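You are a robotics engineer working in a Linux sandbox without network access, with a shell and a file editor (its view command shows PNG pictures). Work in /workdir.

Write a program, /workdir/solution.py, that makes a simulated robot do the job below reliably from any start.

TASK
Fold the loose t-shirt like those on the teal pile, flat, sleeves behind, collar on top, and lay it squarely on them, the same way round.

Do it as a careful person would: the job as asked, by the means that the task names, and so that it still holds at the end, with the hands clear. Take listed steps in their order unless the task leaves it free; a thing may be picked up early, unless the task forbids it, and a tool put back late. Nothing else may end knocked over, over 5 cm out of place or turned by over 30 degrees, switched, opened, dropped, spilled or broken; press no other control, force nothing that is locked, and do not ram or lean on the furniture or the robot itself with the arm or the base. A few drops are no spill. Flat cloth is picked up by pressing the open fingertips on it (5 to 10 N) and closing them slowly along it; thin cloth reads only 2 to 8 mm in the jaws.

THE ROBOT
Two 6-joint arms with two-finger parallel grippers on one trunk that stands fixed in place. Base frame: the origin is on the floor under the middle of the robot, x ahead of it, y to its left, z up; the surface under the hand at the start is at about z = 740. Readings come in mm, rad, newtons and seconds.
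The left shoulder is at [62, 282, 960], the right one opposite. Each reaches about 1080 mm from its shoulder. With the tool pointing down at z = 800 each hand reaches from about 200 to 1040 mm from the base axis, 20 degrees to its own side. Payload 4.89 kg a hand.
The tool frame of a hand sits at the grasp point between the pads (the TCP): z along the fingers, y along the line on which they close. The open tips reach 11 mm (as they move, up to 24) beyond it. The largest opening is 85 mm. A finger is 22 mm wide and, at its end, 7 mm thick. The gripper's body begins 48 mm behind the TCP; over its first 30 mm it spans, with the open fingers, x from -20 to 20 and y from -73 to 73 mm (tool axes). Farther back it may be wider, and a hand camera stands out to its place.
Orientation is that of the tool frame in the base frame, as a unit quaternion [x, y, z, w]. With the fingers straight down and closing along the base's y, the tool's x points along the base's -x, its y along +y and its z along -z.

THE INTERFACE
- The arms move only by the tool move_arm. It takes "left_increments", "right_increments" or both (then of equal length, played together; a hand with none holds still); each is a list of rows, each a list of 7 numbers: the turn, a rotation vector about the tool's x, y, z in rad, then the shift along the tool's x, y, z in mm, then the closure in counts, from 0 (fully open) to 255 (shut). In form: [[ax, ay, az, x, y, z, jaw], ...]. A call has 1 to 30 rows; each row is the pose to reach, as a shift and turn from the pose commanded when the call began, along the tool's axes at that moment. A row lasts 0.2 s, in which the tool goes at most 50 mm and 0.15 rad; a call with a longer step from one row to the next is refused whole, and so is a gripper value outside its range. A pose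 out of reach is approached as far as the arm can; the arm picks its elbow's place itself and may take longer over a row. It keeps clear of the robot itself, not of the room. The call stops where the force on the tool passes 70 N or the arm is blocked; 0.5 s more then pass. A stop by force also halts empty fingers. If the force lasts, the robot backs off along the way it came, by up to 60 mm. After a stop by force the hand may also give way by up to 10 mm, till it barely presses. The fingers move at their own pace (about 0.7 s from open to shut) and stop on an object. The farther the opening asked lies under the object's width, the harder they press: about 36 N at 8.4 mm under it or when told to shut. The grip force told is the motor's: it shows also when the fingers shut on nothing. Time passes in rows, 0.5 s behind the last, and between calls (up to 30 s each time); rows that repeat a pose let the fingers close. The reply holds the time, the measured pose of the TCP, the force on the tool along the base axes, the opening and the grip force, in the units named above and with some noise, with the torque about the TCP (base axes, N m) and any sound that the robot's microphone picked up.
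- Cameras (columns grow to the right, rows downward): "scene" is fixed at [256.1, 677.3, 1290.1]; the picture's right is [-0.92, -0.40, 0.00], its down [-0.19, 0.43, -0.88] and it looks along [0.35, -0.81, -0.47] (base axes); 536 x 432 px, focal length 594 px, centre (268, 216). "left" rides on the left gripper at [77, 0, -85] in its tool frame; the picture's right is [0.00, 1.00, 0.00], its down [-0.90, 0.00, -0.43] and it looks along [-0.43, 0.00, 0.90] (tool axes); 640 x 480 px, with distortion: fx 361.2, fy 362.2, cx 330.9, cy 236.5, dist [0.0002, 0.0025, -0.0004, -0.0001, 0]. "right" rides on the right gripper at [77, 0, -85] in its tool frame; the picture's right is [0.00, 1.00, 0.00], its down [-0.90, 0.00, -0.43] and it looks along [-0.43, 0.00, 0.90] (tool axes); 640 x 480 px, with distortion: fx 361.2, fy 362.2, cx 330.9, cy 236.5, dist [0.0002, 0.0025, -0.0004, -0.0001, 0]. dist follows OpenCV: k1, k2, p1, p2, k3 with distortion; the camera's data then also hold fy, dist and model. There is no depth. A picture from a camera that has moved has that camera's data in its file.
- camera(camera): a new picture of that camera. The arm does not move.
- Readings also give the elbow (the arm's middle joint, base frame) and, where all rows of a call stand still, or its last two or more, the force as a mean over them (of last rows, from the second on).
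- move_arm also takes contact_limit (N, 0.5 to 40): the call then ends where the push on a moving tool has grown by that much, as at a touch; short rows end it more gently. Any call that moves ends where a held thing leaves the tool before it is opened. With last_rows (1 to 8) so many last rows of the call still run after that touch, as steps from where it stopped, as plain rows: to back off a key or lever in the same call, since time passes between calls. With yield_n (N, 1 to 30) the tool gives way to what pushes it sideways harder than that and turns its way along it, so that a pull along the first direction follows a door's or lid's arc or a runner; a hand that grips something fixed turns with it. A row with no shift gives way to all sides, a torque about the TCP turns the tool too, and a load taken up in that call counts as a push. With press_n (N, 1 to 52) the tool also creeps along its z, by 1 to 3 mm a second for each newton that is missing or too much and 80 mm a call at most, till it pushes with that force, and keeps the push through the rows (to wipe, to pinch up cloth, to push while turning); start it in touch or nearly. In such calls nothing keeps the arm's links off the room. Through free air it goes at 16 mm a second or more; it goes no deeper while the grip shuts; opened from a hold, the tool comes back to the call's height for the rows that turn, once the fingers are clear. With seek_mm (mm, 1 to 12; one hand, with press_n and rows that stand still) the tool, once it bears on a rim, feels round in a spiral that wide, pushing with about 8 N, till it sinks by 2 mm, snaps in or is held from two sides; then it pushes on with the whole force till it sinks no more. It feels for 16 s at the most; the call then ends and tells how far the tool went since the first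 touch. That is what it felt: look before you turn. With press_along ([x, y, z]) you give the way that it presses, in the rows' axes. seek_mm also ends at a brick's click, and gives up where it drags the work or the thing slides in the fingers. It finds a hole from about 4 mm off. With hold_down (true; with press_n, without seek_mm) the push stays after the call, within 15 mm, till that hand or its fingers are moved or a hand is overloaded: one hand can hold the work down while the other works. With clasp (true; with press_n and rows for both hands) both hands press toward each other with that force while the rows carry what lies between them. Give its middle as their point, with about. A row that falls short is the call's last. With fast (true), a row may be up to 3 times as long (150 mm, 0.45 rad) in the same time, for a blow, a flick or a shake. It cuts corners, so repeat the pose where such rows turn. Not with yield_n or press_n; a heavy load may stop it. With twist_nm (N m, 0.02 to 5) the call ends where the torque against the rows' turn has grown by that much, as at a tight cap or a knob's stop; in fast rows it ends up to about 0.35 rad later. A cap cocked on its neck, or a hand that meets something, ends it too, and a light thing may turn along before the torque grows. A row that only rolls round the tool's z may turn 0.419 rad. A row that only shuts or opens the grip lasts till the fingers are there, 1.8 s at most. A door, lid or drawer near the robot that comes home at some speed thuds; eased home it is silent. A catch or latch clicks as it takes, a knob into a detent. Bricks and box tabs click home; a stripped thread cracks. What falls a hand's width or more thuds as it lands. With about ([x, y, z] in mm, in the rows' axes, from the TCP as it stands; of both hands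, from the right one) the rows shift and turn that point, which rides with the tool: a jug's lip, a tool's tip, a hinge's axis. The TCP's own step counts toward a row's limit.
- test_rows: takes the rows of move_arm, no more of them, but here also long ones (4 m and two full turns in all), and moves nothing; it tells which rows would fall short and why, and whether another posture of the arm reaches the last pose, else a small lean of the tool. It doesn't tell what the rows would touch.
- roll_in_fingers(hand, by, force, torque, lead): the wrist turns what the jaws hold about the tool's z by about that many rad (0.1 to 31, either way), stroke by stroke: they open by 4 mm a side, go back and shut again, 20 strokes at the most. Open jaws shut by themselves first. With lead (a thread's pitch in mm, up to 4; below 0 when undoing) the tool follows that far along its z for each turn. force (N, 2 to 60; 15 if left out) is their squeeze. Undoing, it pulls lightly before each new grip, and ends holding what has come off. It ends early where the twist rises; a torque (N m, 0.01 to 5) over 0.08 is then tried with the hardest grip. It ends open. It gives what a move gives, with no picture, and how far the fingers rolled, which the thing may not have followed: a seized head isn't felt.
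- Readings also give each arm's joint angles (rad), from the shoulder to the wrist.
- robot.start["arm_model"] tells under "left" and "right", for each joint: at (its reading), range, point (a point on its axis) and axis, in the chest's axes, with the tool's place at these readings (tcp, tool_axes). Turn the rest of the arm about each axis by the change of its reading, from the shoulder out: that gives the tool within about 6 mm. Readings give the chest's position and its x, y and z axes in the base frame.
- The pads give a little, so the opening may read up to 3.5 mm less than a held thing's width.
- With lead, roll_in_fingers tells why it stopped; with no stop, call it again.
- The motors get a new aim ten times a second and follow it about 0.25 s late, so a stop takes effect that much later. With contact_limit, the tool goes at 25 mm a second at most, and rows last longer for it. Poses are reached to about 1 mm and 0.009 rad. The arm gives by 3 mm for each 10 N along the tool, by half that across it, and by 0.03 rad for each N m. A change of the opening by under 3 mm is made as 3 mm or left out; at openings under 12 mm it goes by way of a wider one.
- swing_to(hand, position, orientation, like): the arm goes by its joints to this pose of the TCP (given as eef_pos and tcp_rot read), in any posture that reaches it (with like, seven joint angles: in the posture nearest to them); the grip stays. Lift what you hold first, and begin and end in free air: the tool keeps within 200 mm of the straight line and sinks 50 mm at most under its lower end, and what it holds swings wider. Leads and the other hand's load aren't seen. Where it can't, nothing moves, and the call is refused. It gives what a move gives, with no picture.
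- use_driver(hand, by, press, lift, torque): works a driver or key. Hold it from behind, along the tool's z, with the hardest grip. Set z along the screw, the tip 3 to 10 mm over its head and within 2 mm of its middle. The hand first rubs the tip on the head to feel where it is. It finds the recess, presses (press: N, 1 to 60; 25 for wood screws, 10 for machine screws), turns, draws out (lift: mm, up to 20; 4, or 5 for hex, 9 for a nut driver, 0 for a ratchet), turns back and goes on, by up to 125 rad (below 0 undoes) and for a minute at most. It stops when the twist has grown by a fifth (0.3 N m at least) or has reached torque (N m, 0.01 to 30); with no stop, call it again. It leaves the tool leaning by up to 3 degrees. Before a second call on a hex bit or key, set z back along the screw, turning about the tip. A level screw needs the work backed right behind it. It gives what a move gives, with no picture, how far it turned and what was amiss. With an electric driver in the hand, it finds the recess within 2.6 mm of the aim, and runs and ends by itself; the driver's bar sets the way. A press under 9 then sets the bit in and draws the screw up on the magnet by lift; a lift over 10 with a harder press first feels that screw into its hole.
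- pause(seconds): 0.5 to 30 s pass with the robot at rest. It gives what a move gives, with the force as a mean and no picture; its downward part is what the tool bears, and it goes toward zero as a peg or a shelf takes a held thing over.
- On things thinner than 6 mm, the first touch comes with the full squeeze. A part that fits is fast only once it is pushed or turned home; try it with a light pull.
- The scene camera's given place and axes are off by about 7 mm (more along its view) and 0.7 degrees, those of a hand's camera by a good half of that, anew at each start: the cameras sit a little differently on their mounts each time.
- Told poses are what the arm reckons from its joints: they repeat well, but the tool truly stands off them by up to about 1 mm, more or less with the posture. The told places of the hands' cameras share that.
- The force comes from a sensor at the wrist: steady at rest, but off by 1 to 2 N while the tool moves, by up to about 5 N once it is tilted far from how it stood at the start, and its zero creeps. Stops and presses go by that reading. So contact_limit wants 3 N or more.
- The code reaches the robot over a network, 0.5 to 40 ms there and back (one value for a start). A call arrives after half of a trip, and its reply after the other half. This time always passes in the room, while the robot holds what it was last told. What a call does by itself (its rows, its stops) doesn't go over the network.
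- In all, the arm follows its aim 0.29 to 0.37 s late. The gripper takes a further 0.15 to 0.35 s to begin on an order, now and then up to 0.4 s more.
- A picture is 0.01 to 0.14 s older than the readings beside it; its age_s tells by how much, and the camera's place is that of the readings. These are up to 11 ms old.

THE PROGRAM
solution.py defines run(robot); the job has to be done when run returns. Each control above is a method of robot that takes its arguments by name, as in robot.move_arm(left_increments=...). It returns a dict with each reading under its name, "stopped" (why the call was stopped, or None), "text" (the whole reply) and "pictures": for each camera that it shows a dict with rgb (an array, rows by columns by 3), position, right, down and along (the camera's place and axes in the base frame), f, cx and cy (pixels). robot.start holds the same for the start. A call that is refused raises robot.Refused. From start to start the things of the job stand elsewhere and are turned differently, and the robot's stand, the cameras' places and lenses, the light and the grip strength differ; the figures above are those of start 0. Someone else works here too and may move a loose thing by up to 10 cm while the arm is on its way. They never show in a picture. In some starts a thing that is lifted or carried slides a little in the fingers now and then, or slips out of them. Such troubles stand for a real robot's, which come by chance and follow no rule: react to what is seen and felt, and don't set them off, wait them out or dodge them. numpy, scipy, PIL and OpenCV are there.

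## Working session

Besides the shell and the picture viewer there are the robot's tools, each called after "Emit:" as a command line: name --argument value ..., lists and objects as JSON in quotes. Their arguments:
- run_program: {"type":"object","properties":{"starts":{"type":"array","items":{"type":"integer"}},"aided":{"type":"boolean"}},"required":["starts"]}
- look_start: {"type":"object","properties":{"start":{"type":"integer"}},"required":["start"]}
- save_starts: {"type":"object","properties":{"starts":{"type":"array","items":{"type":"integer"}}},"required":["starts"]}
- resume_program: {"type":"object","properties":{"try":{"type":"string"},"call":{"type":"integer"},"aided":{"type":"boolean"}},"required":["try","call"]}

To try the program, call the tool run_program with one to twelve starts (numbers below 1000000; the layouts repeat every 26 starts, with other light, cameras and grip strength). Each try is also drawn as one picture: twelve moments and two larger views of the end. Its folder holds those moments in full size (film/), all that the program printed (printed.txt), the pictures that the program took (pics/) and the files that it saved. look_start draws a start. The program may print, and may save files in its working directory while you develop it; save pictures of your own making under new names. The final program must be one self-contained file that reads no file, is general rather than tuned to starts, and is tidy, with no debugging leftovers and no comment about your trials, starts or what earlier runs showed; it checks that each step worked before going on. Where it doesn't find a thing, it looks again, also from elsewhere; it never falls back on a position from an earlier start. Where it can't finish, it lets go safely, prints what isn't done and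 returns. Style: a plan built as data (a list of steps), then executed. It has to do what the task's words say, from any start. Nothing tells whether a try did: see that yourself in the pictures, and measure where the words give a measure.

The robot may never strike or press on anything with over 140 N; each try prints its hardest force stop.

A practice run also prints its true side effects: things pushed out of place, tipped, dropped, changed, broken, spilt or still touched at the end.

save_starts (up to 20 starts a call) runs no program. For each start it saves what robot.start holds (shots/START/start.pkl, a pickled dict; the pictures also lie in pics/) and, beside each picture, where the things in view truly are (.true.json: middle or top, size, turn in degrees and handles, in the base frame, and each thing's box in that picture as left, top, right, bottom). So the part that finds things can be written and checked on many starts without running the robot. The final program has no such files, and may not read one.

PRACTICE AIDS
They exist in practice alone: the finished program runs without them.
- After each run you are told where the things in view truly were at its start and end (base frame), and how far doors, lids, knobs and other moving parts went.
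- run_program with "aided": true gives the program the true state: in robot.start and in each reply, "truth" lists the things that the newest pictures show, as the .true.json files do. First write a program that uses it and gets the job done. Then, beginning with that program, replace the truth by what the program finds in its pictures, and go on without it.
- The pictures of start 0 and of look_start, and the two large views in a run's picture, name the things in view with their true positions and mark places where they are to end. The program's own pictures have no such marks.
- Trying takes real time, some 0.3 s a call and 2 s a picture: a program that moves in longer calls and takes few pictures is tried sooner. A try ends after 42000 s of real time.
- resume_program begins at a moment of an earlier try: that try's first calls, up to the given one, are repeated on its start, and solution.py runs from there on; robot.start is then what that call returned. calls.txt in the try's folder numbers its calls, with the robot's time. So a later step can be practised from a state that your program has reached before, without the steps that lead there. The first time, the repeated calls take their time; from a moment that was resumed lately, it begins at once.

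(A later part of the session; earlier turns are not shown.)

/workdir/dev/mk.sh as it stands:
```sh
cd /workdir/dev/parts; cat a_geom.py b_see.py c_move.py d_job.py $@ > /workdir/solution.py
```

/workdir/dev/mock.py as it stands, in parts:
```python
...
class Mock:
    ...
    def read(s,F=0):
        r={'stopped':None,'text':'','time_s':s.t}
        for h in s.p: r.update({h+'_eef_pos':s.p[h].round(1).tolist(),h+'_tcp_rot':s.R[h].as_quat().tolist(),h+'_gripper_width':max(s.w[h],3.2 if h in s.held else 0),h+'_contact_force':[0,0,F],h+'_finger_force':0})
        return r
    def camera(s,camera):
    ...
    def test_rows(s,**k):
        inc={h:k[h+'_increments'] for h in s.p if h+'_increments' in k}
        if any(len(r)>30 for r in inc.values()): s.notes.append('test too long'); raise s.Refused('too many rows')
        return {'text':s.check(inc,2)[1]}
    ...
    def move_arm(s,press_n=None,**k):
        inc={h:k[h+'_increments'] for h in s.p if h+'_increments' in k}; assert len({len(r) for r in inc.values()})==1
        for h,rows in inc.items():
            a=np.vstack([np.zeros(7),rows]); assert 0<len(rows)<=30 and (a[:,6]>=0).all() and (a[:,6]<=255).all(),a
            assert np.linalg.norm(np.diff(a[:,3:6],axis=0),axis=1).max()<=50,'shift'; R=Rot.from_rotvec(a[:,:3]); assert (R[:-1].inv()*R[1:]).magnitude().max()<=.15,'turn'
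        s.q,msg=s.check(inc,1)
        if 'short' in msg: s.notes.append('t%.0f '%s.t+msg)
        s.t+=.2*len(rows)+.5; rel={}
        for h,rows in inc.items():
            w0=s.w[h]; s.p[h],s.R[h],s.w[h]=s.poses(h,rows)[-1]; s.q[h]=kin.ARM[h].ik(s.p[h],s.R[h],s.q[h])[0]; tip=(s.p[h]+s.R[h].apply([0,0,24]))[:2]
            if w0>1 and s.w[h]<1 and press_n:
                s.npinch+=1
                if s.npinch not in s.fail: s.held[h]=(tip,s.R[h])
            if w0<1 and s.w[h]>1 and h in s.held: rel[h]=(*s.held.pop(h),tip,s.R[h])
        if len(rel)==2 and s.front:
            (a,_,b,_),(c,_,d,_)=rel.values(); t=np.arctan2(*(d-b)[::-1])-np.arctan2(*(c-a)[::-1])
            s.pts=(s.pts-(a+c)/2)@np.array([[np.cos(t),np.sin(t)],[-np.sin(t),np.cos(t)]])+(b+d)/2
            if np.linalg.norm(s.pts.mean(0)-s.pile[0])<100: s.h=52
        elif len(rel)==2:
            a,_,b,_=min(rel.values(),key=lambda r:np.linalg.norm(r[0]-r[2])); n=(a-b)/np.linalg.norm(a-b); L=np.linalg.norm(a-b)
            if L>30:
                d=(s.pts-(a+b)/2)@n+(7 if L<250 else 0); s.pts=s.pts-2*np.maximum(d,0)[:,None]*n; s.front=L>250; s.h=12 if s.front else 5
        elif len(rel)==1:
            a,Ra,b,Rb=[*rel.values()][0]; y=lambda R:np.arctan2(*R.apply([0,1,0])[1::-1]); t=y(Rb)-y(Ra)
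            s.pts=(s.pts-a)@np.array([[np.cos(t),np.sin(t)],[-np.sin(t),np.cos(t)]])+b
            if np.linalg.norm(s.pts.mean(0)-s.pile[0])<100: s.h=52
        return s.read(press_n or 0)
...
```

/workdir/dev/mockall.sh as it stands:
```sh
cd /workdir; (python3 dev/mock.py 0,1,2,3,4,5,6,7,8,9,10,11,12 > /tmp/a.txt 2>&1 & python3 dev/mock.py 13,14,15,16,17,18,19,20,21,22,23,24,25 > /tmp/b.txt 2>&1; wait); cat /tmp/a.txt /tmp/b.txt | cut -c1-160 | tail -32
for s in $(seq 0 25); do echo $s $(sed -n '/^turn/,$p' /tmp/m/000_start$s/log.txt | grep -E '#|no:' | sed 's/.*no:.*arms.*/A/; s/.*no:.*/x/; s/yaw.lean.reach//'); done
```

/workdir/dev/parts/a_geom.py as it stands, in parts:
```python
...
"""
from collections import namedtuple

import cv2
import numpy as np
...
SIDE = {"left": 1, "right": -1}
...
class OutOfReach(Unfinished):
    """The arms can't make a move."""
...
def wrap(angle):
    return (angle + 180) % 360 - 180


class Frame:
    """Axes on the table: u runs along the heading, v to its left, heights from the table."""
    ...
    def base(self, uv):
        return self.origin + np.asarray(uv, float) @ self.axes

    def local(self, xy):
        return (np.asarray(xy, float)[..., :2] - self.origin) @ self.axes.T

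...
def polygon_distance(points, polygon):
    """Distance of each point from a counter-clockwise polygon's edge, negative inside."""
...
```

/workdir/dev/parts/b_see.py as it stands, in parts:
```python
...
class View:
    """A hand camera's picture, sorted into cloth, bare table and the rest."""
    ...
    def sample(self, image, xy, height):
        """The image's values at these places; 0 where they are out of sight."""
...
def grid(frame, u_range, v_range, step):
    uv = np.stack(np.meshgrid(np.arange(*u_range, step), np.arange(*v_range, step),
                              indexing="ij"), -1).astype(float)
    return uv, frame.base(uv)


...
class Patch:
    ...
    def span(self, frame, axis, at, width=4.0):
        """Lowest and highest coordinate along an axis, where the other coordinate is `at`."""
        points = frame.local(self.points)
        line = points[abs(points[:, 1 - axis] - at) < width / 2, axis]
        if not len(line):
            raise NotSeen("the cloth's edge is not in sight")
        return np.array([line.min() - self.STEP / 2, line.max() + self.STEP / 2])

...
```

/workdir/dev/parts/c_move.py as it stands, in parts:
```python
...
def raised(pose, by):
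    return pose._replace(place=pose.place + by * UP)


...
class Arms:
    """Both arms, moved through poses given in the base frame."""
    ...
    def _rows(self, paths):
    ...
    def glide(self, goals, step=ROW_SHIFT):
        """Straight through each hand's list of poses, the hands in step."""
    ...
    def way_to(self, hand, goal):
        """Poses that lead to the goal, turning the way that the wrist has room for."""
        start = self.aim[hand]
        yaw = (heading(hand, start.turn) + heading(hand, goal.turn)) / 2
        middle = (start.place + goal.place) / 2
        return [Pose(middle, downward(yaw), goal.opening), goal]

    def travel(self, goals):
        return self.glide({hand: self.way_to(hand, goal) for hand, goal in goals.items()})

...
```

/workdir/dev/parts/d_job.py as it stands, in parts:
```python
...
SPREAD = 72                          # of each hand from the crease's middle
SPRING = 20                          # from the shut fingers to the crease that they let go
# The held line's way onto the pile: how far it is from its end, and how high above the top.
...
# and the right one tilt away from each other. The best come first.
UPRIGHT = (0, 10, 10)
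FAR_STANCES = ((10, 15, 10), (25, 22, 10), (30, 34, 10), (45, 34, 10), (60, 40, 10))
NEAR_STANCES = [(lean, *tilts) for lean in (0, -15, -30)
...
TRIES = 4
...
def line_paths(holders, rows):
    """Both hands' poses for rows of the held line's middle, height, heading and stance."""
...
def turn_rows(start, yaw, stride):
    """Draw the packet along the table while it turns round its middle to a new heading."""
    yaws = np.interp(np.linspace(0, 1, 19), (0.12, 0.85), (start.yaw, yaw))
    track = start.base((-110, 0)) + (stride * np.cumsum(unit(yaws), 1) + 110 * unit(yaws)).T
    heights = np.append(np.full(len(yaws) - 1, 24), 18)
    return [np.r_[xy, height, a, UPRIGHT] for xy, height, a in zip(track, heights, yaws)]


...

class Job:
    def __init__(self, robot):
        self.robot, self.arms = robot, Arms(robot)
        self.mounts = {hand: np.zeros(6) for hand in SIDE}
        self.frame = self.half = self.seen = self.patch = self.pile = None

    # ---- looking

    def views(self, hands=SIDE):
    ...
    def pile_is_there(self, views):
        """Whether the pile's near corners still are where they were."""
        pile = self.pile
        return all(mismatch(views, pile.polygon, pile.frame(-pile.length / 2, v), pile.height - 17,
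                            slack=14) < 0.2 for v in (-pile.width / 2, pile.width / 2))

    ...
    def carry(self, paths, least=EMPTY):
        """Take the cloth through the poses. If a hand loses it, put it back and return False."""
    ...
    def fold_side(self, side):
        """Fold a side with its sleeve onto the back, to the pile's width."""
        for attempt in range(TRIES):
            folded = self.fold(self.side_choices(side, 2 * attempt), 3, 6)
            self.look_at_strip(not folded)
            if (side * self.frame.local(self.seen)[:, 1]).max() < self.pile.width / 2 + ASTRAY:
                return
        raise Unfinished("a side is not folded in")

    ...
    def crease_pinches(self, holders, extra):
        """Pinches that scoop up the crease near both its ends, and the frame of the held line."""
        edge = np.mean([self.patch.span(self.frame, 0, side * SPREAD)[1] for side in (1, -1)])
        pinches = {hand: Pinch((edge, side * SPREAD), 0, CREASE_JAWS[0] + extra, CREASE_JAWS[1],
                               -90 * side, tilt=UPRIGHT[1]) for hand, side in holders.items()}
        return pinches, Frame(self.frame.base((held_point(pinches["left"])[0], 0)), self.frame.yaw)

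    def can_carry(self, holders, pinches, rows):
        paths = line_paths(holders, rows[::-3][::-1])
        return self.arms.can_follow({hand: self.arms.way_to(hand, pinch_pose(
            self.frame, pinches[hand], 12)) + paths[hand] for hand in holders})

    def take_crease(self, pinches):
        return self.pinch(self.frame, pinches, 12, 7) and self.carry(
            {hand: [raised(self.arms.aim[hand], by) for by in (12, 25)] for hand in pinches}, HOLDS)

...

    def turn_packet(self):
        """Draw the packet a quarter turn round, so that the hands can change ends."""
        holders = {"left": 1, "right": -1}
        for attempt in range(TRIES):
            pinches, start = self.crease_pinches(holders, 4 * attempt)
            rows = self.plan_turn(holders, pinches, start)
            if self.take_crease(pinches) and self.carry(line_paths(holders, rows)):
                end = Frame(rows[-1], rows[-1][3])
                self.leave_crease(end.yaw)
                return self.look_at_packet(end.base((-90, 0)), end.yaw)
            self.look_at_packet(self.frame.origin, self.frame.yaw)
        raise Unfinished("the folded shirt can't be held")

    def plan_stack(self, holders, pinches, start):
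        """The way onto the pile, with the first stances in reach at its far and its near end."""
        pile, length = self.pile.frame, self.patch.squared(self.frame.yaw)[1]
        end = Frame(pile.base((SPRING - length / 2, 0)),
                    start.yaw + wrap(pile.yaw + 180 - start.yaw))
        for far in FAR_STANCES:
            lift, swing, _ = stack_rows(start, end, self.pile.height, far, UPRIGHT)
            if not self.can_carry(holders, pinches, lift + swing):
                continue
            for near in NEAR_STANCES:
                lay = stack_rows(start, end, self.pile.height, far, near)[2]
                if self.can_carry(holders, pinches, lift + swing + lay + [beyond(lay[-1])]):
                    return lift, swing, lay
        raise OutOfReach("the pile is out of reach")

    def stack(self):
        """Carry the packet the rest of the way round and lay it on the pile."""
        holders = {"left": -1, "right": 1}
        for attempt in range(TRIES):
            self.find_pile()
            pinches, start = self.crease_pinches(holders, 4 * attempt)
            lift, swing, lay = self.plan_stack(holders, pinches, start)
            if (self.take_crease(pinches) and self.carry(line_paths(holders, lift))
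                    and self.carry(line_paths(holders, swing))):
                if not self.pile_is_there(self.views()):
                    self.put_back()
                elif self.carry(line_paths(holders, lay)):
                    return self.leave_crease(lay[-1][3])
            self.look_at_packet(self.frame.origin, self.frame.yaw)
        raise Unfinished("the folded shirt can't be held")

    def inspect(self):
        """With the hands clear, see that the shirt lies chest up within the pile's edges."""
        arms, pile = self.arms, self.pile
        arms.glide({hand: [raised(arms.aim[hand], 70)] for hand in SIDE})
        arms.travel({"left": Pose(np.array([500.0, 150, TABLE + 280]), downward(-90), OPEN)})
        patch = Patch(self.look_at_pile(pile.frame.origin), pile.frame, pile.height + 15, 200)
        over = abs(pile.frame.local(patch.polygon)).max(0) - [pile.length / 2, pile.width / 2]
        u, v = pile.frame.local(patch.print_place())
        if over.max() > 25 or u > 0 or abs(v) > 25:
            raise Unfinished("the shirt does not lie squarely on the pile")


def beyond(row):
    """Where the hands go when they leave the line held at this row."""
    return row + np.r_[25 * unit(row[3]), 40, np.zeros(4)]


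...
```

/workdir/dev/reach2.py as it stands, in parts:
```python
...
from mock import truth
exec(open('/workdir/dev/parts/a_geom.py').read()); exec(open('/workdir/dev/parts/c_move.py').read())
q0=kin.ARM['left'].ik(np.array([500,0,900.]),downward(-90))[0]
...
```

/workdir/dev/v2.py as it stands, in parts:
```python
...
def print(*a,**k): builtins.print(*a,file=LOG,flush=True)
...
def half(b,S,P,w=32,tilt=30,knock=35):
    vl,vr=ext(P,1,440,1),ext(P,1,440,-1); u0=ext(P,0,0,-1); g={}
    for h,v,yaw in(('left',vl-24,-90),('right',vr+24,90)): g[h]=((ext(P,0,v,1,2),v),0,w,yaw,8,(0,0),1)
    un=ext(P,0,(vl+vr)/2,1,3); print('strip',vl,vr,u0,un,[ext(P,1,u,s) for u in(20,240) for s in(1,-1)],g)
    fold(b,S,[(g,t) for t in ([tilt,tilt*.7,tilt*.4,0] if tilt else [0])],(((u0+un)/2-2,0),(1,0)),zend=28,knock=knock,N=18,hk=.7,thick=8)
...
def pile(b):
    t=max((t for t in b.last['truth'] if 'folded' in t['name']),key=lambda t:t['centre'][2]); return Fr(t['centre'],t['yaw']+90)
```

```bash
cd /workdir; sed -i 's/self.frame = self.half = self.seen = self.patch = self.pile = None/self.frame = self.half = self.seen = self.patch = self.pile = self.trail = None/' dev/parts/d_job.py
cat > dev/parts/z_dev.py <<'EOF'


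# ================================================================ development overlay
import os, re, time
START = int(re.search(r'start(\d+)', os.getcwd()).group(1))
LOG = open('log.txt', 'a')
np.set_printoptions(precision=1, suppress=True, linewidth=200)
def log(*a): print(*a, file=LOG, flush=True)
def state(arms, hands=SIDE):
    r = arms.reading
    return 't=%.1f ' % r['time_s'] + ' '.join(f"{h[0].upper()}{np.round(r[h+'_eef_pos'])} Fz{r[h+'_contact_force'][2]} w{r[h+'_gripper_width']} g{r[h+'_finger_force']}" for h in hands) + ' ' + str(r['stopped'] or '')
_init = View.__init__
def init(s, hand, picture, mounts): _init(s, hand, picture, mounts); s.rgb = picture['rgb']
View.__init__ = init
_follow = Arms.follow
def follow(s, paths, press=None):
    ok = _follow(s, paths, press)
    if not ok or press or any(p[-1].opening == 0 for p in paths.values()): log('  ', 'press' if press else 'move', len(next(iter(paths.values()))), '' if ok else 'NOT ARRIVED ' + s.reading['text'][:200].replace('\n', ' '), state(s, paths))
    return ok
Arms.follow = follow
def can_follow(s, paths):
    try: t = s.robot.test_rows(**s._rows(paths))['text']
    except s.robot.Refused as e: t = 'short: refused ' + str(e)
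    if 'short' in t: log('   no:', t[:140].replace('\n', ' '))
    return 'short' not in t
Arms.can_follow = can_follow
_mis = mismatch
def mismatch(*a, **k):
    m = _mis(*a, **k); log('   mismatch %.2f' % m, *(['pile', '%.2f' % _mis(*a, slack=8), '%.2f' % _mis(*a, slack=4)] if k else [])); return m
def save(name, view, frame, u, v, height):
    _, xy = grid(frame, u, v, 1.0); im = view.sample(view.rgb, xy, height)[::-1, ::-1, ::-1]
    im = np.clip(im * (150 / max(np.percentile(im[..., 1], 30), 60)) ** .7, 0, 255).astype(np.uint8); cv2.imwrite(name + '.png', im)
def true(job, frame):
    if not job.robot.start.get('truth'): return
    for t in job.robot.camera(camera='right').get('truth') or []:
        f = lambda p: np.r_[frame.local(p[:2]), p[2] - 740].round().astype(int).tolist()
        if 'own_corners' in t: log('   TRUE own', [f(p) for p in t['own_corners']], 'neck', f(t['neck']), 'top', t['top_z'] - 740, 'box', [f(p)[:2] for p in t['corners']], 'open', t.get('lies_open'))
        elif t['centre'][2] > 760 and job.pile and frame is job.pile.frame: log('   TRUE pile', f(t['centre']), round(wrap(t['yaw'] + 90 - frame.yaw), 1))
LOOKS, VIEWS = [0], [None]
_views = Job.views
def views(s, *a): VIEWS[0] = _views(s, *a); return VIEWS[0]
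Job.views = views
def looked(plain, flat):
    def look(s, *a):
        try: plain(s, *a)
        finally:
            LOOKS[0] += 1; u = 245 if flat else 0; r = 280 if flat else 170
            save('look%d' % LOOKS[0], VIEWS[0][0], s.frame, (u - r, u + r), (-160, 160), 10 if flat else 20); true(s, s.frame)
            try: log('   sides', *[s.patch.span(s.frame, 1, u + k) for k in ((-220, -110, 0, 100, 190) if flat else (-80, 0, 80))], 'ends', *[s.patch.span(s.frame, 0, v) for v in (80, 52, 0, -52, -80)], 'at', s.frame.origin, round(s.frame.yaw, 1))
            except NotSeen: log('   not seen')
    return look
Job.look_at_strip = looked(Job.look_at_strip, True); Job.look_at_packet = looked(Job.look_at_packet, False)
_stack = Job.plan_stack
def plan_stack(s, *a):
    r = _stack(s, *a); log('   # far', r[2][0][4:], 'near', r[2][-1][4:]); return r
Job.plan_stack = plan_stack
_turn = Job.plan_turn
def plan_turn(s, *a):
    r = _turn(s, *a); log('   # turn', r[0][:2].round(), '->', r[-1][:4].round()); return r
Job.plan_turn = plan_turn
def traced(name, step):
    def go(job, *a):
        t0 = time.time(); log(name, state(job.arms, ()))
        try: step(job, *a)
        except Unfinished as e: log('   # STOP', e); raise
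        finally:
            if name.startswith('check'): save('end', VIEWS[0][0], job.pile.frame, (-170, 170), (-160, 160), job.pile.height + 22); true(job, job.pile.frame)
        if name == 'find the shirt': log('  ', job.frame.origin, round(job.frame.yaw, 1), job.half.ravel()); true(job, job.frame)
        if name == 'find the pile': log('  ', job.pile.frame.origin, round(job.pile.frame.yaw, 1), np.array(job.pile[1:4])); true(job, job.pile.frame)
        log('   real %.0f' % (time.time() - t0))
    return go
PLAN = [(n, traced(n, s), a) for n, s, a in PLAN]
EOF
cat > dev/parts/z_var.py <<'EOF'
V = START % 12
CUFF_AT, CUFF_DRAW = [(0.5, 0), (0.7, 0), (0.7, 12)][V % 3]
SHOULDER_AT, SHOULDER_JAWS, SHOULDER_DIP = [(82, (32, 8), 7), (68, (26, 6), 0), (72, (24, 3), 7), (74, (28, -2), 0)][V % 4]
log('variant', CUFF_AT, CUFF_DRAW, '|', SHOULDER_AT, SHOULDER_JAWS, SHOULDER_DIP)
EOF
sh dev/mk.sh z_dev.py z_var.py; time sh dev/mockall.sh
```

```text
Stopped: the shirt does not lie squarely on the pile. Not done: check that it lies squarely
2 t=118 [-151. -103.] [116. 103.] []
3 t=105 [-144. -104.] [110. 102.] []
4 t=105 [-145. -104.] [108. 104.] ["t97 short row 0 arms (-1, 'w3', 'sh')", "t98 short row 0 arms (-32, 'w3', 'upper')"]
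5 t=105 [-144. -105.] [111. 103.] ["t96 short row 0 arms (-11, 'w2', 'upper')", "t98 short row 0 arms (-1, 'w1', 'upper')"]
Stopped: the pile is out of reach. Not done: lay the shirt on the pile; check that it lies squarely
6 t=77 [ 47. 482.] [305. 768.] []
7 t=105 [-143. -104.] [110. 103.] []
8 t=115 [-143. -105.] [111. 105.] []
9 t=105 [-143. -103.] [110. 103.] []
10 t=106 [-144. -105.] [110. 104.] ['t99 left short row 0 reach 39']
11 t=103 [-143. -104.] [112. 104.] []
12 t=105 [-144. -104.] [109. 105.] []
Stopped: the shirt does not lie squarely on the pile. Not done: check that it lies squarely
13 t=107 [-153. -104.] [114. 104.] ['t93 right short row 13 reach 7', 't97 right short row 0 reach 8']
Stopped: the shirt does not lie squarely on the pile. Not done: check that it lies squarely
14 t=108 [-152. -104.] [115. 104.] []
Stopped: the shirt does not lie squarely on the pile. Not done: check that it lies squarely
15 t=109 [-152. -104.] [115. 103.] []
16 t=116 [-144. -104.] [109. 103.] []
17 t=104 [-144. -103.] [111. 103.] []
18 t=106 [-143. -103.] [110. 103.] []
19 t=105 [-144. -104.] [110. 103.] []
Stopped: the folded shirt has not the size of those on the pile. Not done: fold the collar end onto the hem; turn the folded shirt; lay the shirt on the pile; c
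20 t=60 [-130.  402.] [204. 678.] []
21 t=106 [-144. -105.] [111. 103.] []
22 t=105 [-144. -104.] [110. 103.] []
Stopped: the folded shirt has not the size of those on the pile. Not done: fold the collar end onto the hem; turn the folded shirt; lay the shirt on the pile; c
23 t=59 [-452.  320.] [-115.  603.] []
Stopped: the pile is out of reach. Not done: lay the shirt on the pile; check that it lies squarely
24 t=78 [-227.  525.] [ 30. 809.] []
25 t=106 [-145. -106.] [110. 105.] ["t98 short row 0 arms (-10, 'w3', 'sh')", "t99 short row 0 arms (-12, 'w3', 'upper')"]
0 # turn [511. 98.] -> [ 506. -145. 18. -93.] # far [10. 15. 10.] near [ 0. 10. 10.]
1 # turn [562. 83.] -> [ 548. -152. 18. -93.] # far [10. 15. 10.] near [ 0. 10. 10.]
2 # turn [594. 127.] -> [ 581. -108. 18. -93.] x # far [25. 22. 10.] near [ 0. 10. 10.] # STOP the shirt does not lie squarely on the pile
3 # turn [467. -27.] -> [460. 214. 18. 93.] x x x x # far [60. 40. 10.] near [ 0. 10. 10.]
4 # turn [461. 94.] -> [ 452. -147. 18. -93.] A A A # far [10. 15. 10.] near [ 0. 34. 10.]
5 # turn [519. -27.] -> [512. 215. 18. 93.] # far [10. 15. 10.] near [ 0. 10. 10.]
6 # turn [503. 18.] -> [491. 256. 18. 93.] x x x x x # STOP the pile is out of reach
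7 x x # turn [583. -4.] -> [544. 199. 18. 93.] x # far [25. 22. 10.] near [ 0. 10. 10.]
8 # turn [555. 115.] -> [ 548. -127. 18. -93.] # far [10. 15. 10.] near [ 0. 10. 10.]
9 # turn [595. 102.] -> [ 579. -130. 18. -93.] x # far [25. 22. 10.] near [ 0. 10. 10.]
10 # turn [454. -89.] -> [444. 150. 18. 93.] x x A A A A # far [30. 34. 10.] near [-15. 10. 10.]
11 x # turn [536. 99.] -> [ 497. -106. 18. -93.] # far [10. 15. 10.] near [ 0. 10. 10.]
12 x # turn [567. 33.] -> [ 556. -205. 18. -93.] x x # far [25. 22. 10.] near [ 0. 22. 10.]
13 x # turn [521. 143.] -> [483. -63. 18. -93.] # far [10. 15. 10.] near [ 0. 10. 10.] # STOP the shirt does not lie squarely on the pile
14 # turn [510. 93.] -> [ 497. -143. 18. -93.] # far [10. 15. 10.] near [ 0. 10. 10.] # STOP the shirt does not lie squarely on the pile
15 # turn [488. 63.] -> [ 472. -170. 18. -93.] x # far [25. 22. 10.] near [ 0. 10. 10.] # STOP the shirt does not lie squarely on the pile
16 x # turn [538. 64.] -> [ 532. -179. 18. -93.] # far [10. 15. 10.] near [ 0. 10. 10.]
17 # turn [573. 82.] -> [ 568. -161. 18. -93.] x # far [25. 22. 10.] near [ 0. 10. 10.]
18 # turn [527. 48.] -> [ 512. -186. 18. -93.] x x x # far [45. 34. 10.] near [ 0. 10. 10.]
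19 # turn [518. 74.] -> [ 514. -170. 18. -93.] # far [10. 15. 10.] near [ 0. 10. 10.]
20
21 # turn [519. 39.] -> [ 503. -193. 18. -93.] x # far [25. 22. 10.] near [ 0. 10. 10.]
22 x # turn [540. 23.] -> [ 533. -219. 18. -93.] A A A A # far [10. 15. 10.] near [-15. 10. 10.]
23
24 # turn [459. 27.] -> [452. 269. 18. 93.] x x x x x # STOP the pile is out of reach
25 # turn [479. -18.] -> [464. 215. 18. 93.] A # far [10. 15. 10.] near [ 0. 22. 10.]
real	2m21.629s
user	4m18.392s
sys	0m7.259s
```

```bash
cd /workdir; for s in 6 24 3 7 13; do echo == $s; grep -A1 'find the pile' /tmp/m/000_start$s/log.txt | tail -1; sed -n '/^turn/,$p' /tmp/m/000_start$s/log.txt | grep -E '#|no:'; done; grep -E 'no:|#' runs/012_start159/log.txt | cut -c1-150; cat runs/013_start0/log.txt | head -60; cat dev/kin.py
```

```text
== 6
   [ 509.4 -477.6] 17.0 [235.5 205.5  46. ]
   # turn [503.  18.] -> [491. 256.  18.  93.]
   no: left short row 1 reach 6
   no: left short row 1 reach 6
   no: left short row 1 reach 6
   no: left short row 1 reach 6
   no: left short row 1 reach 6
   # STOP the pile is out of reach
== 24
   [ 437.3 -489.3] -9.9 [235.9 207.   44. ]
   # turn [459.  27.] -> [452. 269.  18.  93.]
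   no: left short row 1 reach 13
   no: left short row 1 reach 13
   no: left short row 1 reach 13
   no: left short row 1 reach 13
   no: left short row 1 reach 13
   # STOP the pile is out of reach
== 3
   [ 498.4 -508.5] -21.9 [235.6 205.5  46. ]
   # turn [467. -27.] -> [460. 214.  18.  93.]
   no: left short row 12 reach 120
   no: left short row 13 reach 79
   no: left short row 14 reach 112
   no: left short row 16 reach 8
   # far [60. 40. 10.] near [ 0. 10. 10.]
== 7
   [ 438.5 -443.2] -16.2 [235.8 205.5  44. ]
   no: right short row 8 reach 79
   no: left short row 8 reach 19
   # turn [583.  -4.] -> [544. 199.  18.  93.]
   no: left short row 12 reach 8
   # far [25. 22. 10.] near [ 0. 10. 10.]
== 13
   [ 364. -282.] -8.0 [237.2 208.5  42. ]
   no: right short row 6 reach 63
   # turn [521. 143.] -> [483. -63.  18. -93.]
   # far [10. 15. 10.] near [ 0. 10. 10.]
   # STOP the shirt does not lie squarely on the pile
   no: left hand would fall short: row 10 (row 10: the arm would meet the robot's body; short by 6.0 mm and 0.0 rad; another posture of the arm rea
   # tilt 10 yaw/lean/reach [-2.  0.  0.]
   no: left hand would fall short: row 12, 13, 14, 15, 16, 17, 18, 19 (row 12: joint 3 at its end (1 is at the shoulder); short by 23.0 mm and 0.03
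   no: left hand would fall short: row 12, 13, 14, 15, 16, 17, 18, 19 (row 12: joint 3 at its end (1 is at the shoulder); short by 20.0 mm and 0.03
   no: left hand would fall short: row 14, 15, 16, 17, 18 (row 14: joint 3 at its end (1 is at the shoulder); short by 67.0 mm and 0.105 rad; no cl
   no: left hand would fall short: row 14, 15, 16, 17, 18 (row 14: joint 3 at its end (1 is at the shoulder); short by 67.0 mm and 0.122 rad; no cl
   no: left hand would fall short: row 14, 15, 16, 17, 18 (row 14: joint 3 at its end (1 is at the shoulder); short by 50.0 mm and 0.087 rad; no cl
   no: left hand would fall short: row 14, 15, 16, 17, 18 (row 14: joint 3 at its end (1 is at the shoulder); short by 45.0 mm and 0.07 rad; no cle
   no: left hand would fall short: row 16 (row 16: joint 3 at its end (1 is at the shoulder); short by 5.0 mm and 0.0 rad; no clear posture reaches
   no: left hand would fall short: row 16 (row 16: joint 3 at its end (1 is at the shoulder); short by 5.0 mm and 0.0 rad; no clear posture reaches
   # tilt 10 yaw/lean/reach [158.  60.  30.]
[((0, 10), (0, 10)), ((0, 22), (0, 10)), ((0, 34), (0, 10)), ((0, 22), (0, 22)), ((0, 25), (0, -5)), ((-15, 10), (-15, 10)), ((-15, 22), (-15, 10)), ((-15, 34), (-15, 10)), ((-15, 22), (-15, 22)), ((-15, 25), (-15, -5)), ((-30, 10), (-30, 10)), ((-30, 22), (-30, 10)), ((-30, 34), (-30, 10)), ((-30, 22), (-30, 22)), ((-30, 25), (-30, -5)), ((0, 10), (-20, 10)), ((0, 22), (-20, 10)), ((0, 34), (-20, 10)), ((0, 22), (-20, 22)), ((0, 25), (-20, -5)), ((15, 10), (-15, 10)), ((15, 22), (-15, 10)), ((15, 34), (-15, 10)), ((15, 22), (-15, 22)), ((15, 25), (-15, -5)), ((15, 10), (-30, 10)), ((15, 22), (-30, 10)), ((15, 34), (-30, 10)), ((15, 22), (-30, 22)), ((15, 25), (-30, -5)), ((15, 10), (15, 10)), ((15, 22), (15, 10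)), ((15, 34), (15, 10)), ((15, 22), (15, 22)), ((15, 25), (15, -5))]
1 [416.0, -367.0] -8.0 .  .  .  .  rB | .  .  .  .  .  | .  .  .  .  .  | .  .  .  .  .  | .  .  .  .  .  | .  .  .  .  .  | rB rB rB rB rB
3 [499.0, -508.0] -22.0 .  .  .  .  .  | lJ .  .  .  .  | lJ lJ .  lJ lJ | .  .  .  .  .  | .  .  .  .  .  | .  .  .  .  .  | .  .  .  .  . 
4 [380.0, -396.0] 7.0 lA lA lA lA lA | lA lA lA lA lA | .  lA lA lA .  | lA lA lA lA lA | lA lA lA lA lA | lA lA lA lA lA | lA lA lA lA lA
5 [431.0, -449.0] 12.0 lA lA lA lA lA | .  .  .  .  .  | .  .  .  .  .  | lA lA lA lA .  | lA lA lA lA lA | lA lA lA lA lA | lA lA lA lA lA
6 [510.0, -477.0] 17.0 .  .  .  .  .  | .  .  .  .  .  | .  .  .  .  .  | .  .  .  .  .  | lA lA lA lA lA | lA .  lA lA lA | .  lA lA lA lA
7 [439.0, -443.0] -16.0 .  .  .  .  .  | .  .  .  .  .  | .  .  .  .  .  | .  .  .  .  .  | .  .  .  .  .  | .  .  .  .  .  | rB rB rB rB rB
10 [404.0, -559.0] -2.0 lA lA lA lA lA | .  .  .  .  .  | lJ .  .  .  .  | lA lA lA lA lA | lA lA lA lA lA | lA lA lA lA lA | lA lA lA lA lA
12 [534.0, -489.0] 30.0 lJ .  lA lA .  | .  .  .  .  .  | .  .  .  .  .  | lJ .  .  .  .  | lJ lA lA lA lA | lJ lA lA lA lA | lA lA lA rJ lA
13 [365.0, -282.0] -8.0 rB rB rB rB rB | rB rB rB rB .  | .  .  .  .  .  | .  .  .  rB .  | rB rB rB rB .  | .  .  .  .  .  | rB rB rB rB rB
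19 [436.0, -426.0] -2.0 lA .  .  lA .  | .  .  .  .  .  | .  .  .  .  .  | .  .  .  .  .  | lA .  .  lA .  | lA .  .  lA .  | lA lA rB lA lA
22 [431.0, -419.0] 26.0 lA lA lA lA lA | .  .  .  .  .  | .  .  .  .  .  | lA lA lA lA lA | lA lA lA lA lA | lA lA lA lA lA | lA lA lA lA lA
24 [438.0, -489.0] -10.0 .  .  .  .  .  | .  .  .  .  .  | .  .  .  .  .  | .  .  .  .  .  | lA .  .  lA .  | lA .  .  lA .  | lA lA rB lA rB
25 [403.0, -457.0] 0.0 lA lA lA lA lA | lA lA lA lA .  | .  .  .  .  .  | lA lA lA lA lA | lA lA lA lA lA | lA lA lA lA lA | lA lA lA lA lA
2 [592.0, -379.0] -13.0 lJ lJ lJ lJ | lJ lJ lJ .  | lJ .  .  .  | .  .  .  .  | .  .  .  . 
3 [499.0, -508.0] -22.0 lJ lJ lJ lJ | lJ lJ lJ lJ | lJ lJ lJ lJ | lJ lJ .  .  | lJ .  .  . 
4 [380.0, -396.0] 7.0 .  .  .  .  | .  .  .  .  | .  .  .  .  | .  .  .  .  | .  .  .  . 
6 [510.0, -477.0] 17.0 lJ .  .  .  | lJ .  .  .  | lJ .  .  .  | .  .  .  .  | .  .  .  . 
7 [439.0, -443.0] -16.0 lJ lJ lJ .  | lJ .  .  .  | .  .  .  .  | .  .  .  .  | .  .  .  . 
10 [404.0, -559.0] -2.0 lJ lJ lJ .  | lJ lJ .  .  | lJ lJ .  .  | lJ .  .  .  | lA lA .  . 
12 [534.0, -489.0] 30.0 lJ .  .  .  | lJ .  .  .  | lJ .  .  .  | lJ .  .  .  | lJ .  .  . 
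18 [523.0, -460.0] -20.0 lJ lJ lJ lJ | lJ lJ lJ lJ | lJ lJ .  .  | .  .  .  .  | .  .  .  . 
21 [478.0, -435.0] -16.0 lJ lJ lJ .  | lJ lJ .  .  | .  .  .  .  | .  .  .  .  | .  .  .  . 
24 [438.0, -489.0] -10.0 lJ lJ lJ .  | lJ lJ .  .  | lJ .  .  .  | .  .  .  .  | .  .  .  . 
import pickle,json,numpy as np
from scipy.spatial.transform import Rotation as Rot
ST=pickle.load(open('/workdir/shots/0/start.pkl','rb'))
J=[0,1,3,4,5,6]
def rotm(a,t):
    K=np.array([[0,-a[2],a[1]],[a[2],0,-a[0]],[-a[1],a[0],0]]); return np.eye(3)+np.sin(t)*K+(1-np.cos(t))*K@K
class Arm:
    def __init__(s,h):
        m=ST['arm_model'][h]; s.at=np.array(m['at'])[J]; s.rng=np.array(m['range'])[J]
        s.pt=np.array(m['point'])[J]+[0,0,960]; s.ax=np.array(m['axis'])[J]; s.ax/=np.linalg.norm(s.ax,axis=1)[:,None]
        s.tcp=np.array(m['tcp'])+[0,0,960]; s.R0=Rot.from_matrix(np.array(m['tool_axes']).T).as_matrix()
    def fk(s,q):
        R=np.eye(3); t=np.zeros(3); P=[];A=[]
        for i in range(6):
            P.append(R@s.pt[i]+t); A.append(R@s.ax[i]); M=rotm(A[-1],q[i]-s.at[i]); R=M@R; t=M@(t-P[-1])+P[-1]
        return R@s.tcp+t,R@s.R0,np.array(P),np.array(A)
    def ik(s,p,R,q=None):
        q=(s.at if q is None else q).copy(); R=R.as_matrix()
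        for it in range(80):
            x,M,P,A=s.fk(q); e=np.r_[p-x,200*Rot.from_matrix(R@M.T).as_rotvec()]
            if np.linalg.norm(e)<.3: break
            Jm=np.vstack([np.cross(A,x-P).T,200*A.T]); d=np.linalg.solve(Jm.T@Jm+200*np.eye(6),Jm.T@e)
            q=np.clip(q+d*min(1,.3/np.abs(d).max()),s.rng[:,0],s.rng[:,1])
        return q,np.linalg.norm(e)
    def caps(s,q):
        x,M,P,A=s.fk(q); sh=P[1]; el=P[2]; off=sh-P[0]; z=M[:,2]
        return {'base':(P[0]-[0,0,160],P[0]+[0,0,20],65),'sh':(P[0],sh,62),'upper':(sh,el+off,58),'elbow':(el,el+off,60),'fore':(el,P[3],45),'w1':(P[3],P[4],45),'w2':(P[4],P[5],45),'w3':(P[5]-30*z,x-70*z,45),'cam':(x+M@[77,-15,-95],x+M@[77,15,-95],25),'fing':(x-60*z,x+10*z,20)}
ARM={h:Arm(h) for h in('left','right')}
def segd(a,b,c,d):
    t=np.linspace(0,1,25)[:,None]; P=a+t*(b-a); u=np.clip((P-c)@(d-c)/max((d-c)@(d-c),1e-9),0,1)[:,None]
    return np.linalg.norm(P-c-u*(d-c),axis=1).min()
def gap(ql,qr):
    A=ARM['left'].caps(ql);B=ARM['right'].caps(qr)
    return min((round(segd(a[0],a[1],b[0],b[1])-a[2]-b[2]),k,l) for k,a in A.items() for l,b in B.items())
def selfgap(h,q):
    A=ARM[h].caps(q)
    return min((round(segd(*A[k][:2],*A[l][:2])-A[k][2]-A[l][2]),k,l) for k in('base','sh','upper') for l in('w1','w2','w3','cam','fing'))
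def layout(s):
    return json.load(open(f'/workdir/shots/{s}/pics/000_scene.true.json'))['things']
```

```bash
cd /workdir; cat > /tmp/q.py <<'EOF'
import sys; sys.path.insert(0,'/workdir/dev'); import kin, numpy as np
np.set_printoptions(precision=2,suppress=True)
g={}; src=''.join(open('/workdir/dev/parts/'+f).read() for f in('a_geom.py','b_see.py','c_move.py','d_job.py')); exec(src,g)
for h in('left','right'): print(kin.ARM[h].rng.T)
for x,y in((491,222),(491,256),(452,269),(452,240),(452,200),(420,200)):
  for yaw in (93,85,75):
    P=g['line_paths']({'left':-1,'right':1},[np.r_[x,y,14,yaw,0,10,10]])
    print(x,y,yaw,*[ (h,)+tuple(map(lambda v:np.round(v,2),kin.ARM[h].ik(P[h][0].place,P[h][0].turn,kin.ARM[h].ik(P[h][0].place,g['downward'](-90 if h=='left' else 0))[0]))) for h in P])
EOF
python3 /tmp/q.py
```

```text
[[-2.97 -1.66  0.03 -1.15 -2.97 -3.05]
 [ 2.97  1.95  2.86  4.76  2.97  3.05]]
[[-2.97 -1.66  0.03 -1.15 -2.97 -3.05]
 [ 2.97  1.95  2.86  4.76  2.97  3.05]]
491 222 93 ('left', array([ 0.1 ,  0.52,  1.91,  2.25,  1.54, -2.99]), np.float64(0.04)) ('right', array([0.92, 0.78, 1.5 , 2.4 , 1.7 , 0.86]), np.float64(0.02))
491 222 85 ('left', array([ 0.13,  0.53,  1.89,  2.24,  1.56, -3.05]), np.float64(8.52)) ('right', array([0.94, 0.81, 1.44, 2.34, 1.72, 1.02]), np.float64(0.05))
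491 222 75 ('left', array([ 0.17,  0.53,  1.88,  2.24,  1.59, -3.05]), np.float64(35.78)) ('right', array([0.95, 0.84, 1.37, 2.27, 1.73, 1.21]), np.float64(0.18))
491 256 93 ('left', array([ 0.04,  0.5 ,  1.94,  2.27,  1.55, -3.05]), np.float64(0.04)) ('right', array([0.95, 0.84, 1.38, 2.33, 1.71, 0.89]), np.float64(0.02))
491 256 85 ('left', array([ 0.07,  0.51,  1.93,  2.26,  1.57, -3.05]), np.float64(20.28)) ('right', array([0.96, 0.87, 1.33, 2.28, 1.72, 1.04]), np.float64(0.05))
491 256 75 ('left', array([ 0.11,  0.51,  1.92,  2.26,  1.6 , -3.05]), np.float64(47.42)) ('right', array([0.98, 0.9 , 1.24, 2.2 , 1.74, 1.23]), np.float64(0.19))
452 269 93 ('left', array([ 0.02,  0.43,  2.06,  2.32,  1.56, -3.05]), np.float64(2.95)) ('right', array([1.01, 0.83, 1.4 , 2.33, 1.71, 0.95]), np.float64(0.02))
452 269 85 ('left', array([ 0.05,  0.44,  2.05,  2.31,  1.58, -3.05]), np.float64(24.11)) ('right', array([1.02, 0.86, 1.34, 2.28, 1.73, 1.1 ]), np.float64(0.05))
452 269 75 ('left', array([ 0.09,  0.45,  2.04,  2.31,  1.6 , -3.05]), np.float64(50.67)) ('right', array([1.03, 0.89, 1.26, 2.2 , 1.74, 1.28]), np.float64(0.19))
452 240 93 ('left', array([ 0.08,  0.45,  2.04,  2.31,  1.55, -3.01]), np.float64(0.04)) ('right', array([0.98, 0.78, 1.5 , 2.39, 1.71, 0.92]), np.float64(0.02))
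452 240 85 ('left', array([ 0.11,  0.46,  2.02,  2.3 ,  1.57, -3.05]), np.float64(13.24)) ('right', array([1.  , 0.81, 1.44, 2.33, 1.72, 1.08]), np.float64(0.05))
452 240 75 ('left', array([ 0.15,  0.46,  2.01,  2.3 ,  1.59, -3.05]), np.float64(39.91)) ('right', array([1.01, 0.84, 1.37, 2.26, 1.74, 1.26]), np.float64(0.18))
452 200 93 ('left', array([ 0.15,  0.47,  1.99,  2.29,  1.54, -2.94]), np.float64(0.05)) ('right', array([0.95, 0.72, 1.63, 2.46, 1.71, 0.89]), np.float64(0.02))
452 200 85 ('left', array([ 0.18,  0.48,  1.98,  2.28,  1.55, -3.05]), np.float64(0.0)) ('right', array([0.96, 0.74, 1.58, 2.4 , 1.72, 1.04]), np.float64(0.05))
452 200 75 ('left', array([ 0.22,  0.49,  1.96,  2.27,  1.58, -3.05]), np.float64(25.59)) ('right', array([0.98, 0.77, 1.51, 2.33, 1.74, 1.23]), np.float64(0.18))
420 200 93 ('left', array([ 0.16,  0.42,  2.08,  2.33,  1.53, -2.93]), np.float64(0.05)) ('right', array([0.99, 0.7 , 1.67, 2.47, 1.71, 0.93]), np.float64(0.02))
420 200 85 ('left', array([ 0.19,  0.43,  2.06,  2.32,  1.55, -3.04]), np.float64(0.0)) ('right', array([1.  , 0.72, 1.62, 2.42, 1.73, 1.08]), np.float64(0.05))
420 200 75 ('left', array([ 0.23,  0.44,  2.04,  2.31,  1.58, -3.05]), np.float64(22.94)) ('right', array([1.02, 0.75, 1.55, 2.35, 1.74, 1.27]), np.float64(0.19))
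```

```bash
cd /workdir; python3 - <<'EOF'
p='/workdir/dev/parts/d_job.py'; s=open(p).read()
s=s.replace('np.linspace(0, 1, 19), (0.12, 0.85)','np.linspace(0, 1, 21), (0.11, 0.87)')
a=s.index('    def plan_turn('); b=s.index('    def turn_packet(')
s=s[:a]+'''    def plan_turn(self, pinches, start):
        """The first quarter turn that keeps off the pile and is in reach, also for the next hold."""
        ways = (1, -1) if self.frame.origin[1] < 50 else (-1, 1)
        for stride, way, angle in product((10, 7, 4.5), ways, (102, 94, 110)):
            rows = turn_rows(start, way * angle, stride)
            swept = np.vstack([Frame(row, row[3]).base(
                [(u, v) for u in (-220, 75) for v in (-115, 0, 115)]) for row in rows])
            again = line_paths(CHANGED, [np.r_[rows[-1][:3], way * (angle - 6), UPRIGHT]])
            if (polygon_distance(swept, self.pile.polygon).min() > 20
                    and self.can_carry(FACING, pinches, rows + [beyond(rows[-1])])
                    and self.arms.can_follow({hand: self.arms.way_to(hand, pose)
                                              for hand, (pose,) in again.items()})):
                return rows
        raise OutOfReach("the folded shirt can't be turned")

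'''+s[b:]
s=s.replace('''        holders = {"left": 1, "right": -1}
        for attempt in range(TRIES):
            pinches, start = self.crease_pinches(holders, 4 * attempt)
            rows = self.plan_turn(holders, pinches, start)
            if self.take_crease(pinches) and self.carry(line_paths(holders, rows)):''','''        for attempt in range(TRIES):
            pinches, start = self.crease_pinches(FACING, 4 * attempt)
            rows = self.plan_turn(pinches, start)
            if self.take_crease(pinches) and self.carry(line_paths(FACING, rows)):''')
a=s.index('    def plan_stack('); b=s.index('    def inspect(')
t=s[a:b].replace('        holders = {"left": -1, "right": 1}\n','').replace('def plan_stack(self, holders, ','def plan_stack(self, ').replace('self.plan_stack(holders, ','self.plan_stack(').replace('holders','CHANGED')
s=s[:a]+t+s[b:]
s=s.replace('''UPRIGHT = (0, 10, 10)''','''UPRIGHT = (0, 10, 10)''').replace('(45, 34, 10), (60, 40, 10))','(45, 34, 10), (60, 40, 10), (70, 48, 10))')
s=s.replace('''SPRING = 20 ''','''FACING = {"left": 1, "right": -1}    # which end of the crease each hand holds, at first
CHANGED = {"left": -1, "right": 1}   # and after the quarter turn
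SPRING = 20 ''')
s=s.replace('''        arms, pile = self.arms, self.pile
        arms.glide({hand: [raised(arms.aim[hand], 70)] for hand in SIDE})
        arms.travel({"left"''','''        pile = self.pile
        self.arms.travel({"left"''')
a=s.index('def beyond(row)'); b=s.index('PLAN = [')
t=s[a:b]; s=s[:a]+s[b:]; s=s.replace('class Job:',t+'class Job:')
open(p,'w').write(s)
p='/workdir/dev/parts/a_geom.py'; s=open(p).read()
s=s.replace('from collections import namedtuple\n','from collections import namedtuple\nfrom itertools import product\n'); open(p,'w').write(s)
p='/workdir/dev/mock.py'; s=open(p).read()
s=s.replace("        if len(rel)==2 and s.front:","""        if len(s.held)==2 and not s.front and not press_n and all(s.p[h][2]<785 for h in s.p) and len(rows)<=4:
            T={h:(s.p[h]+s.R[h].apply([0,0,24]))[:2] for h in s.p}; d=T['left']-s.held['left'][0]
            if np.linalg.norm(d)>30: s.pts=s.pts+d; s.held={h:(T[h],s.R[h]) for h in T}
        if len(rel)==2 and s.front:""").replace("s.pts=(s.pts-(a+c)/2)@np.array([[np.cos(t),np.sin(t)],[-np.sin(t),np.cos(t)]])+(b+d)/2","s.pts=(s.pts-(a+c)/2)@np.array([[np.cos(t),np.sin(t)],[-np.sin(t),np.cos(t)]])+(b+d)/2; e=(b+d)/2-s.pts.mean(0); s.pts-=16*e/np.linalg.norm(e)")
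open(p,'w').write(s)
EOF
sh dev/mk.sh z_dev.py z_var.py; time sh dev/mockall.sh
```

```text
0 t=106 [-128. -103.] [126. 103.] []
1 t=104 [-126. -103.] [128. 103.] []
2 t=117 [-127. -104.] [127. 102.] []
3 t=105 [-128. -104.] [127. 102.] []
4 t=105 [-128. -104.] [125. 104.] ["t97 short row 2 arms (-19, 'w3', 'sh')"]
5 t=105 [-129. -105.] [127. 104.] ["t97 short row 0 arms (-11, 'w2', 'upper')"]
6 t=106 [-128. -104.] [126. 103.] []
7 t=105 [-127. -104.] [126. 103.] ['t69 right short row 3 reach 30']
8 t=115 [-127. -105.] [127. 105.] []
9 t=105 [-128. -103.] [125. 103.] []
10 t=106 [-127. -105.] [126. 104.] []
11 t=103 [-128. -104.] [127. 104.] []
12 t=104 [-128. -104.] [126. 105.] []
13 t=105 [-128. -104.] [126. 104.] ['t94 right short row 13 reach 3', 't97 right short row 0 reach 6']
14 t=106 [-128. -104.] [126. 104.] []
15 t=106 [-128. -104.] [126. 104.] []
16 t=116 [-127. -104.] [126. 103.] []
17 t=104 [-128. -104.] [127. 103.] []
18 t=106 [-128. -104.] [126. 103.] []
19 t=105 [-128. -105.] [127. 103.] []
20 t=105 [-128. -104.] [126. 103.] []
21 t=105 [-128. -105.] [126. 103.] []
22 t=106 [-126. -104.] [128. 104.] ['t69 right short row 3 reach 39']
23 t=104 [-127. -104.] [127. 104.] []
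24 t=107 [-129. -104.] [125. 103.] []
25 t=106 [-129. -105.] [125. 104.] ["t98 short row 0 arms (-10, 'w3', 'sh')"]
0 # turn [510. 98.] -> [ 478. -148. 18. -102.] # far [10. 15. 10.] near [ 0. 10. 10.]
1 # turn [561. 83.] -> [ 518. -154. 18. -102.] # far [10. 15. 10.] near [ 0. 10. 10.]
2 # turn [615. 126.] -> [ 573. -112. 18. -102.] x x # far [30. 34. 10.] near [ 0. 10. 10.]
3 # turn [466. -27.] -> [431. 216. 18. 102.] x x x x # far [60. 40. 10.] near [ 0. 10. 10.]
4 # turn [460. 94.] -> [ 423. -149. 18. -102.] A A A # far [10. 15. 10.] near [ 0. 34. 10.]
5 # turn [518. -27.] -> [483. 217. 18. 102.] # far [10. 15. 10.] near [ 0. 10. 10.]
6 # turn [502. 18.] -> [462. 258. 18. 102.] x # far [25. 22. 10.] near [ 0. 10. 10.]
7 x x # turn [585. -4.] -> [518. 234. 18. 110.] x # far [25. 22. 10.] near [ 0. 10. 10.]
8 # turn [554. 115.] -> [ 548. -128. 18. -94.] # far [10. 15. 10.] near [ 0. 10. 10.]
9 # turn [594. 102.] -> [ 549. -132. 18. -102.] x # far [25. 22. 10.] near [ 0. 10. 10.]
10 # turn [453. -89.] -> [415. 152. 18. 102.] x x A A A A # far [30. 34. 10.] near [-15. 10. 10.]
11 x x x # turn [535. 99.] -> [ 468. -104. 18. -102.] # far [10. 15. 10.] near [ 0. 10. 10.]
12 x x x # turn [566. 33.] -> [ 527. -208. 18. -102.] x x # far [25. 22. 10.] near [ 0. 22. 10.]
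13 # turn [546. 145.] -> [ 509. -98. 18. -102.] # far [10. 15. 10.] near [ 0. 10. 10.]
14 # turn [532. 91.] -> [ 490. -147. 18. -102.] # far [10. 15. 10.] near [ 0. 10. 10.]
15 # turn [509. 59.] -> [ 464. -176. 18. -102.] x # far [25. 22. 10.] near [ 0. 10. 10.]
16 x x x # turn [537. 64.] -> [ 504. -181. 18. -102.] # far [10. 15. 10.] near [ 0. 10. 10.]
17 # turn [572. 82.] -> [ 539. -163. 18. -102.] x # far [25. 22. 10.] near [ 0. 10. 10.]
18 # turn [526. 48.] -> [ 482. -188. 18. -102.] x x x # far [45. 34. 10.] near [ 0. 10. 10.]
19 # turn [517. 74.] -> [ 485. -172. 18. -102.] # far [10. 15. 10.] near [ 0. 10. 10.]
20 # turn [552. 146.] -> [ 513. -95. 18. -102.] # far [10. 15. 10.] near [ 0. 10. 10.]
21 # turn [518. 39.] -> [ 473. -195. 18. -102.] x # far [25. 22. 10.] near [ 0. 10. 10.]
22 # turn [539. 23.] -> [498. 261. 18. 102.] A A A A # far [10. 15. 10.] near [-15. 10. 10.]
23 # turn [607. 155.] -> [ 565. -82. 18. -102.] x # far [25. 22. 10.] near [ 0. 10. 10.]
24 # turn [458. 27.] -> [423. 271. 18. 102.] x # far [25. 22. 10.] near [ 0. 10. 10.]
25 # turn [478. -19.] -> [434. 217. 18. 102.] A # far [10. 15. 10.] near [ 0. 22. 10.]
real	2m28.128s
user	4m41.915s
sys	0m7.225s
```

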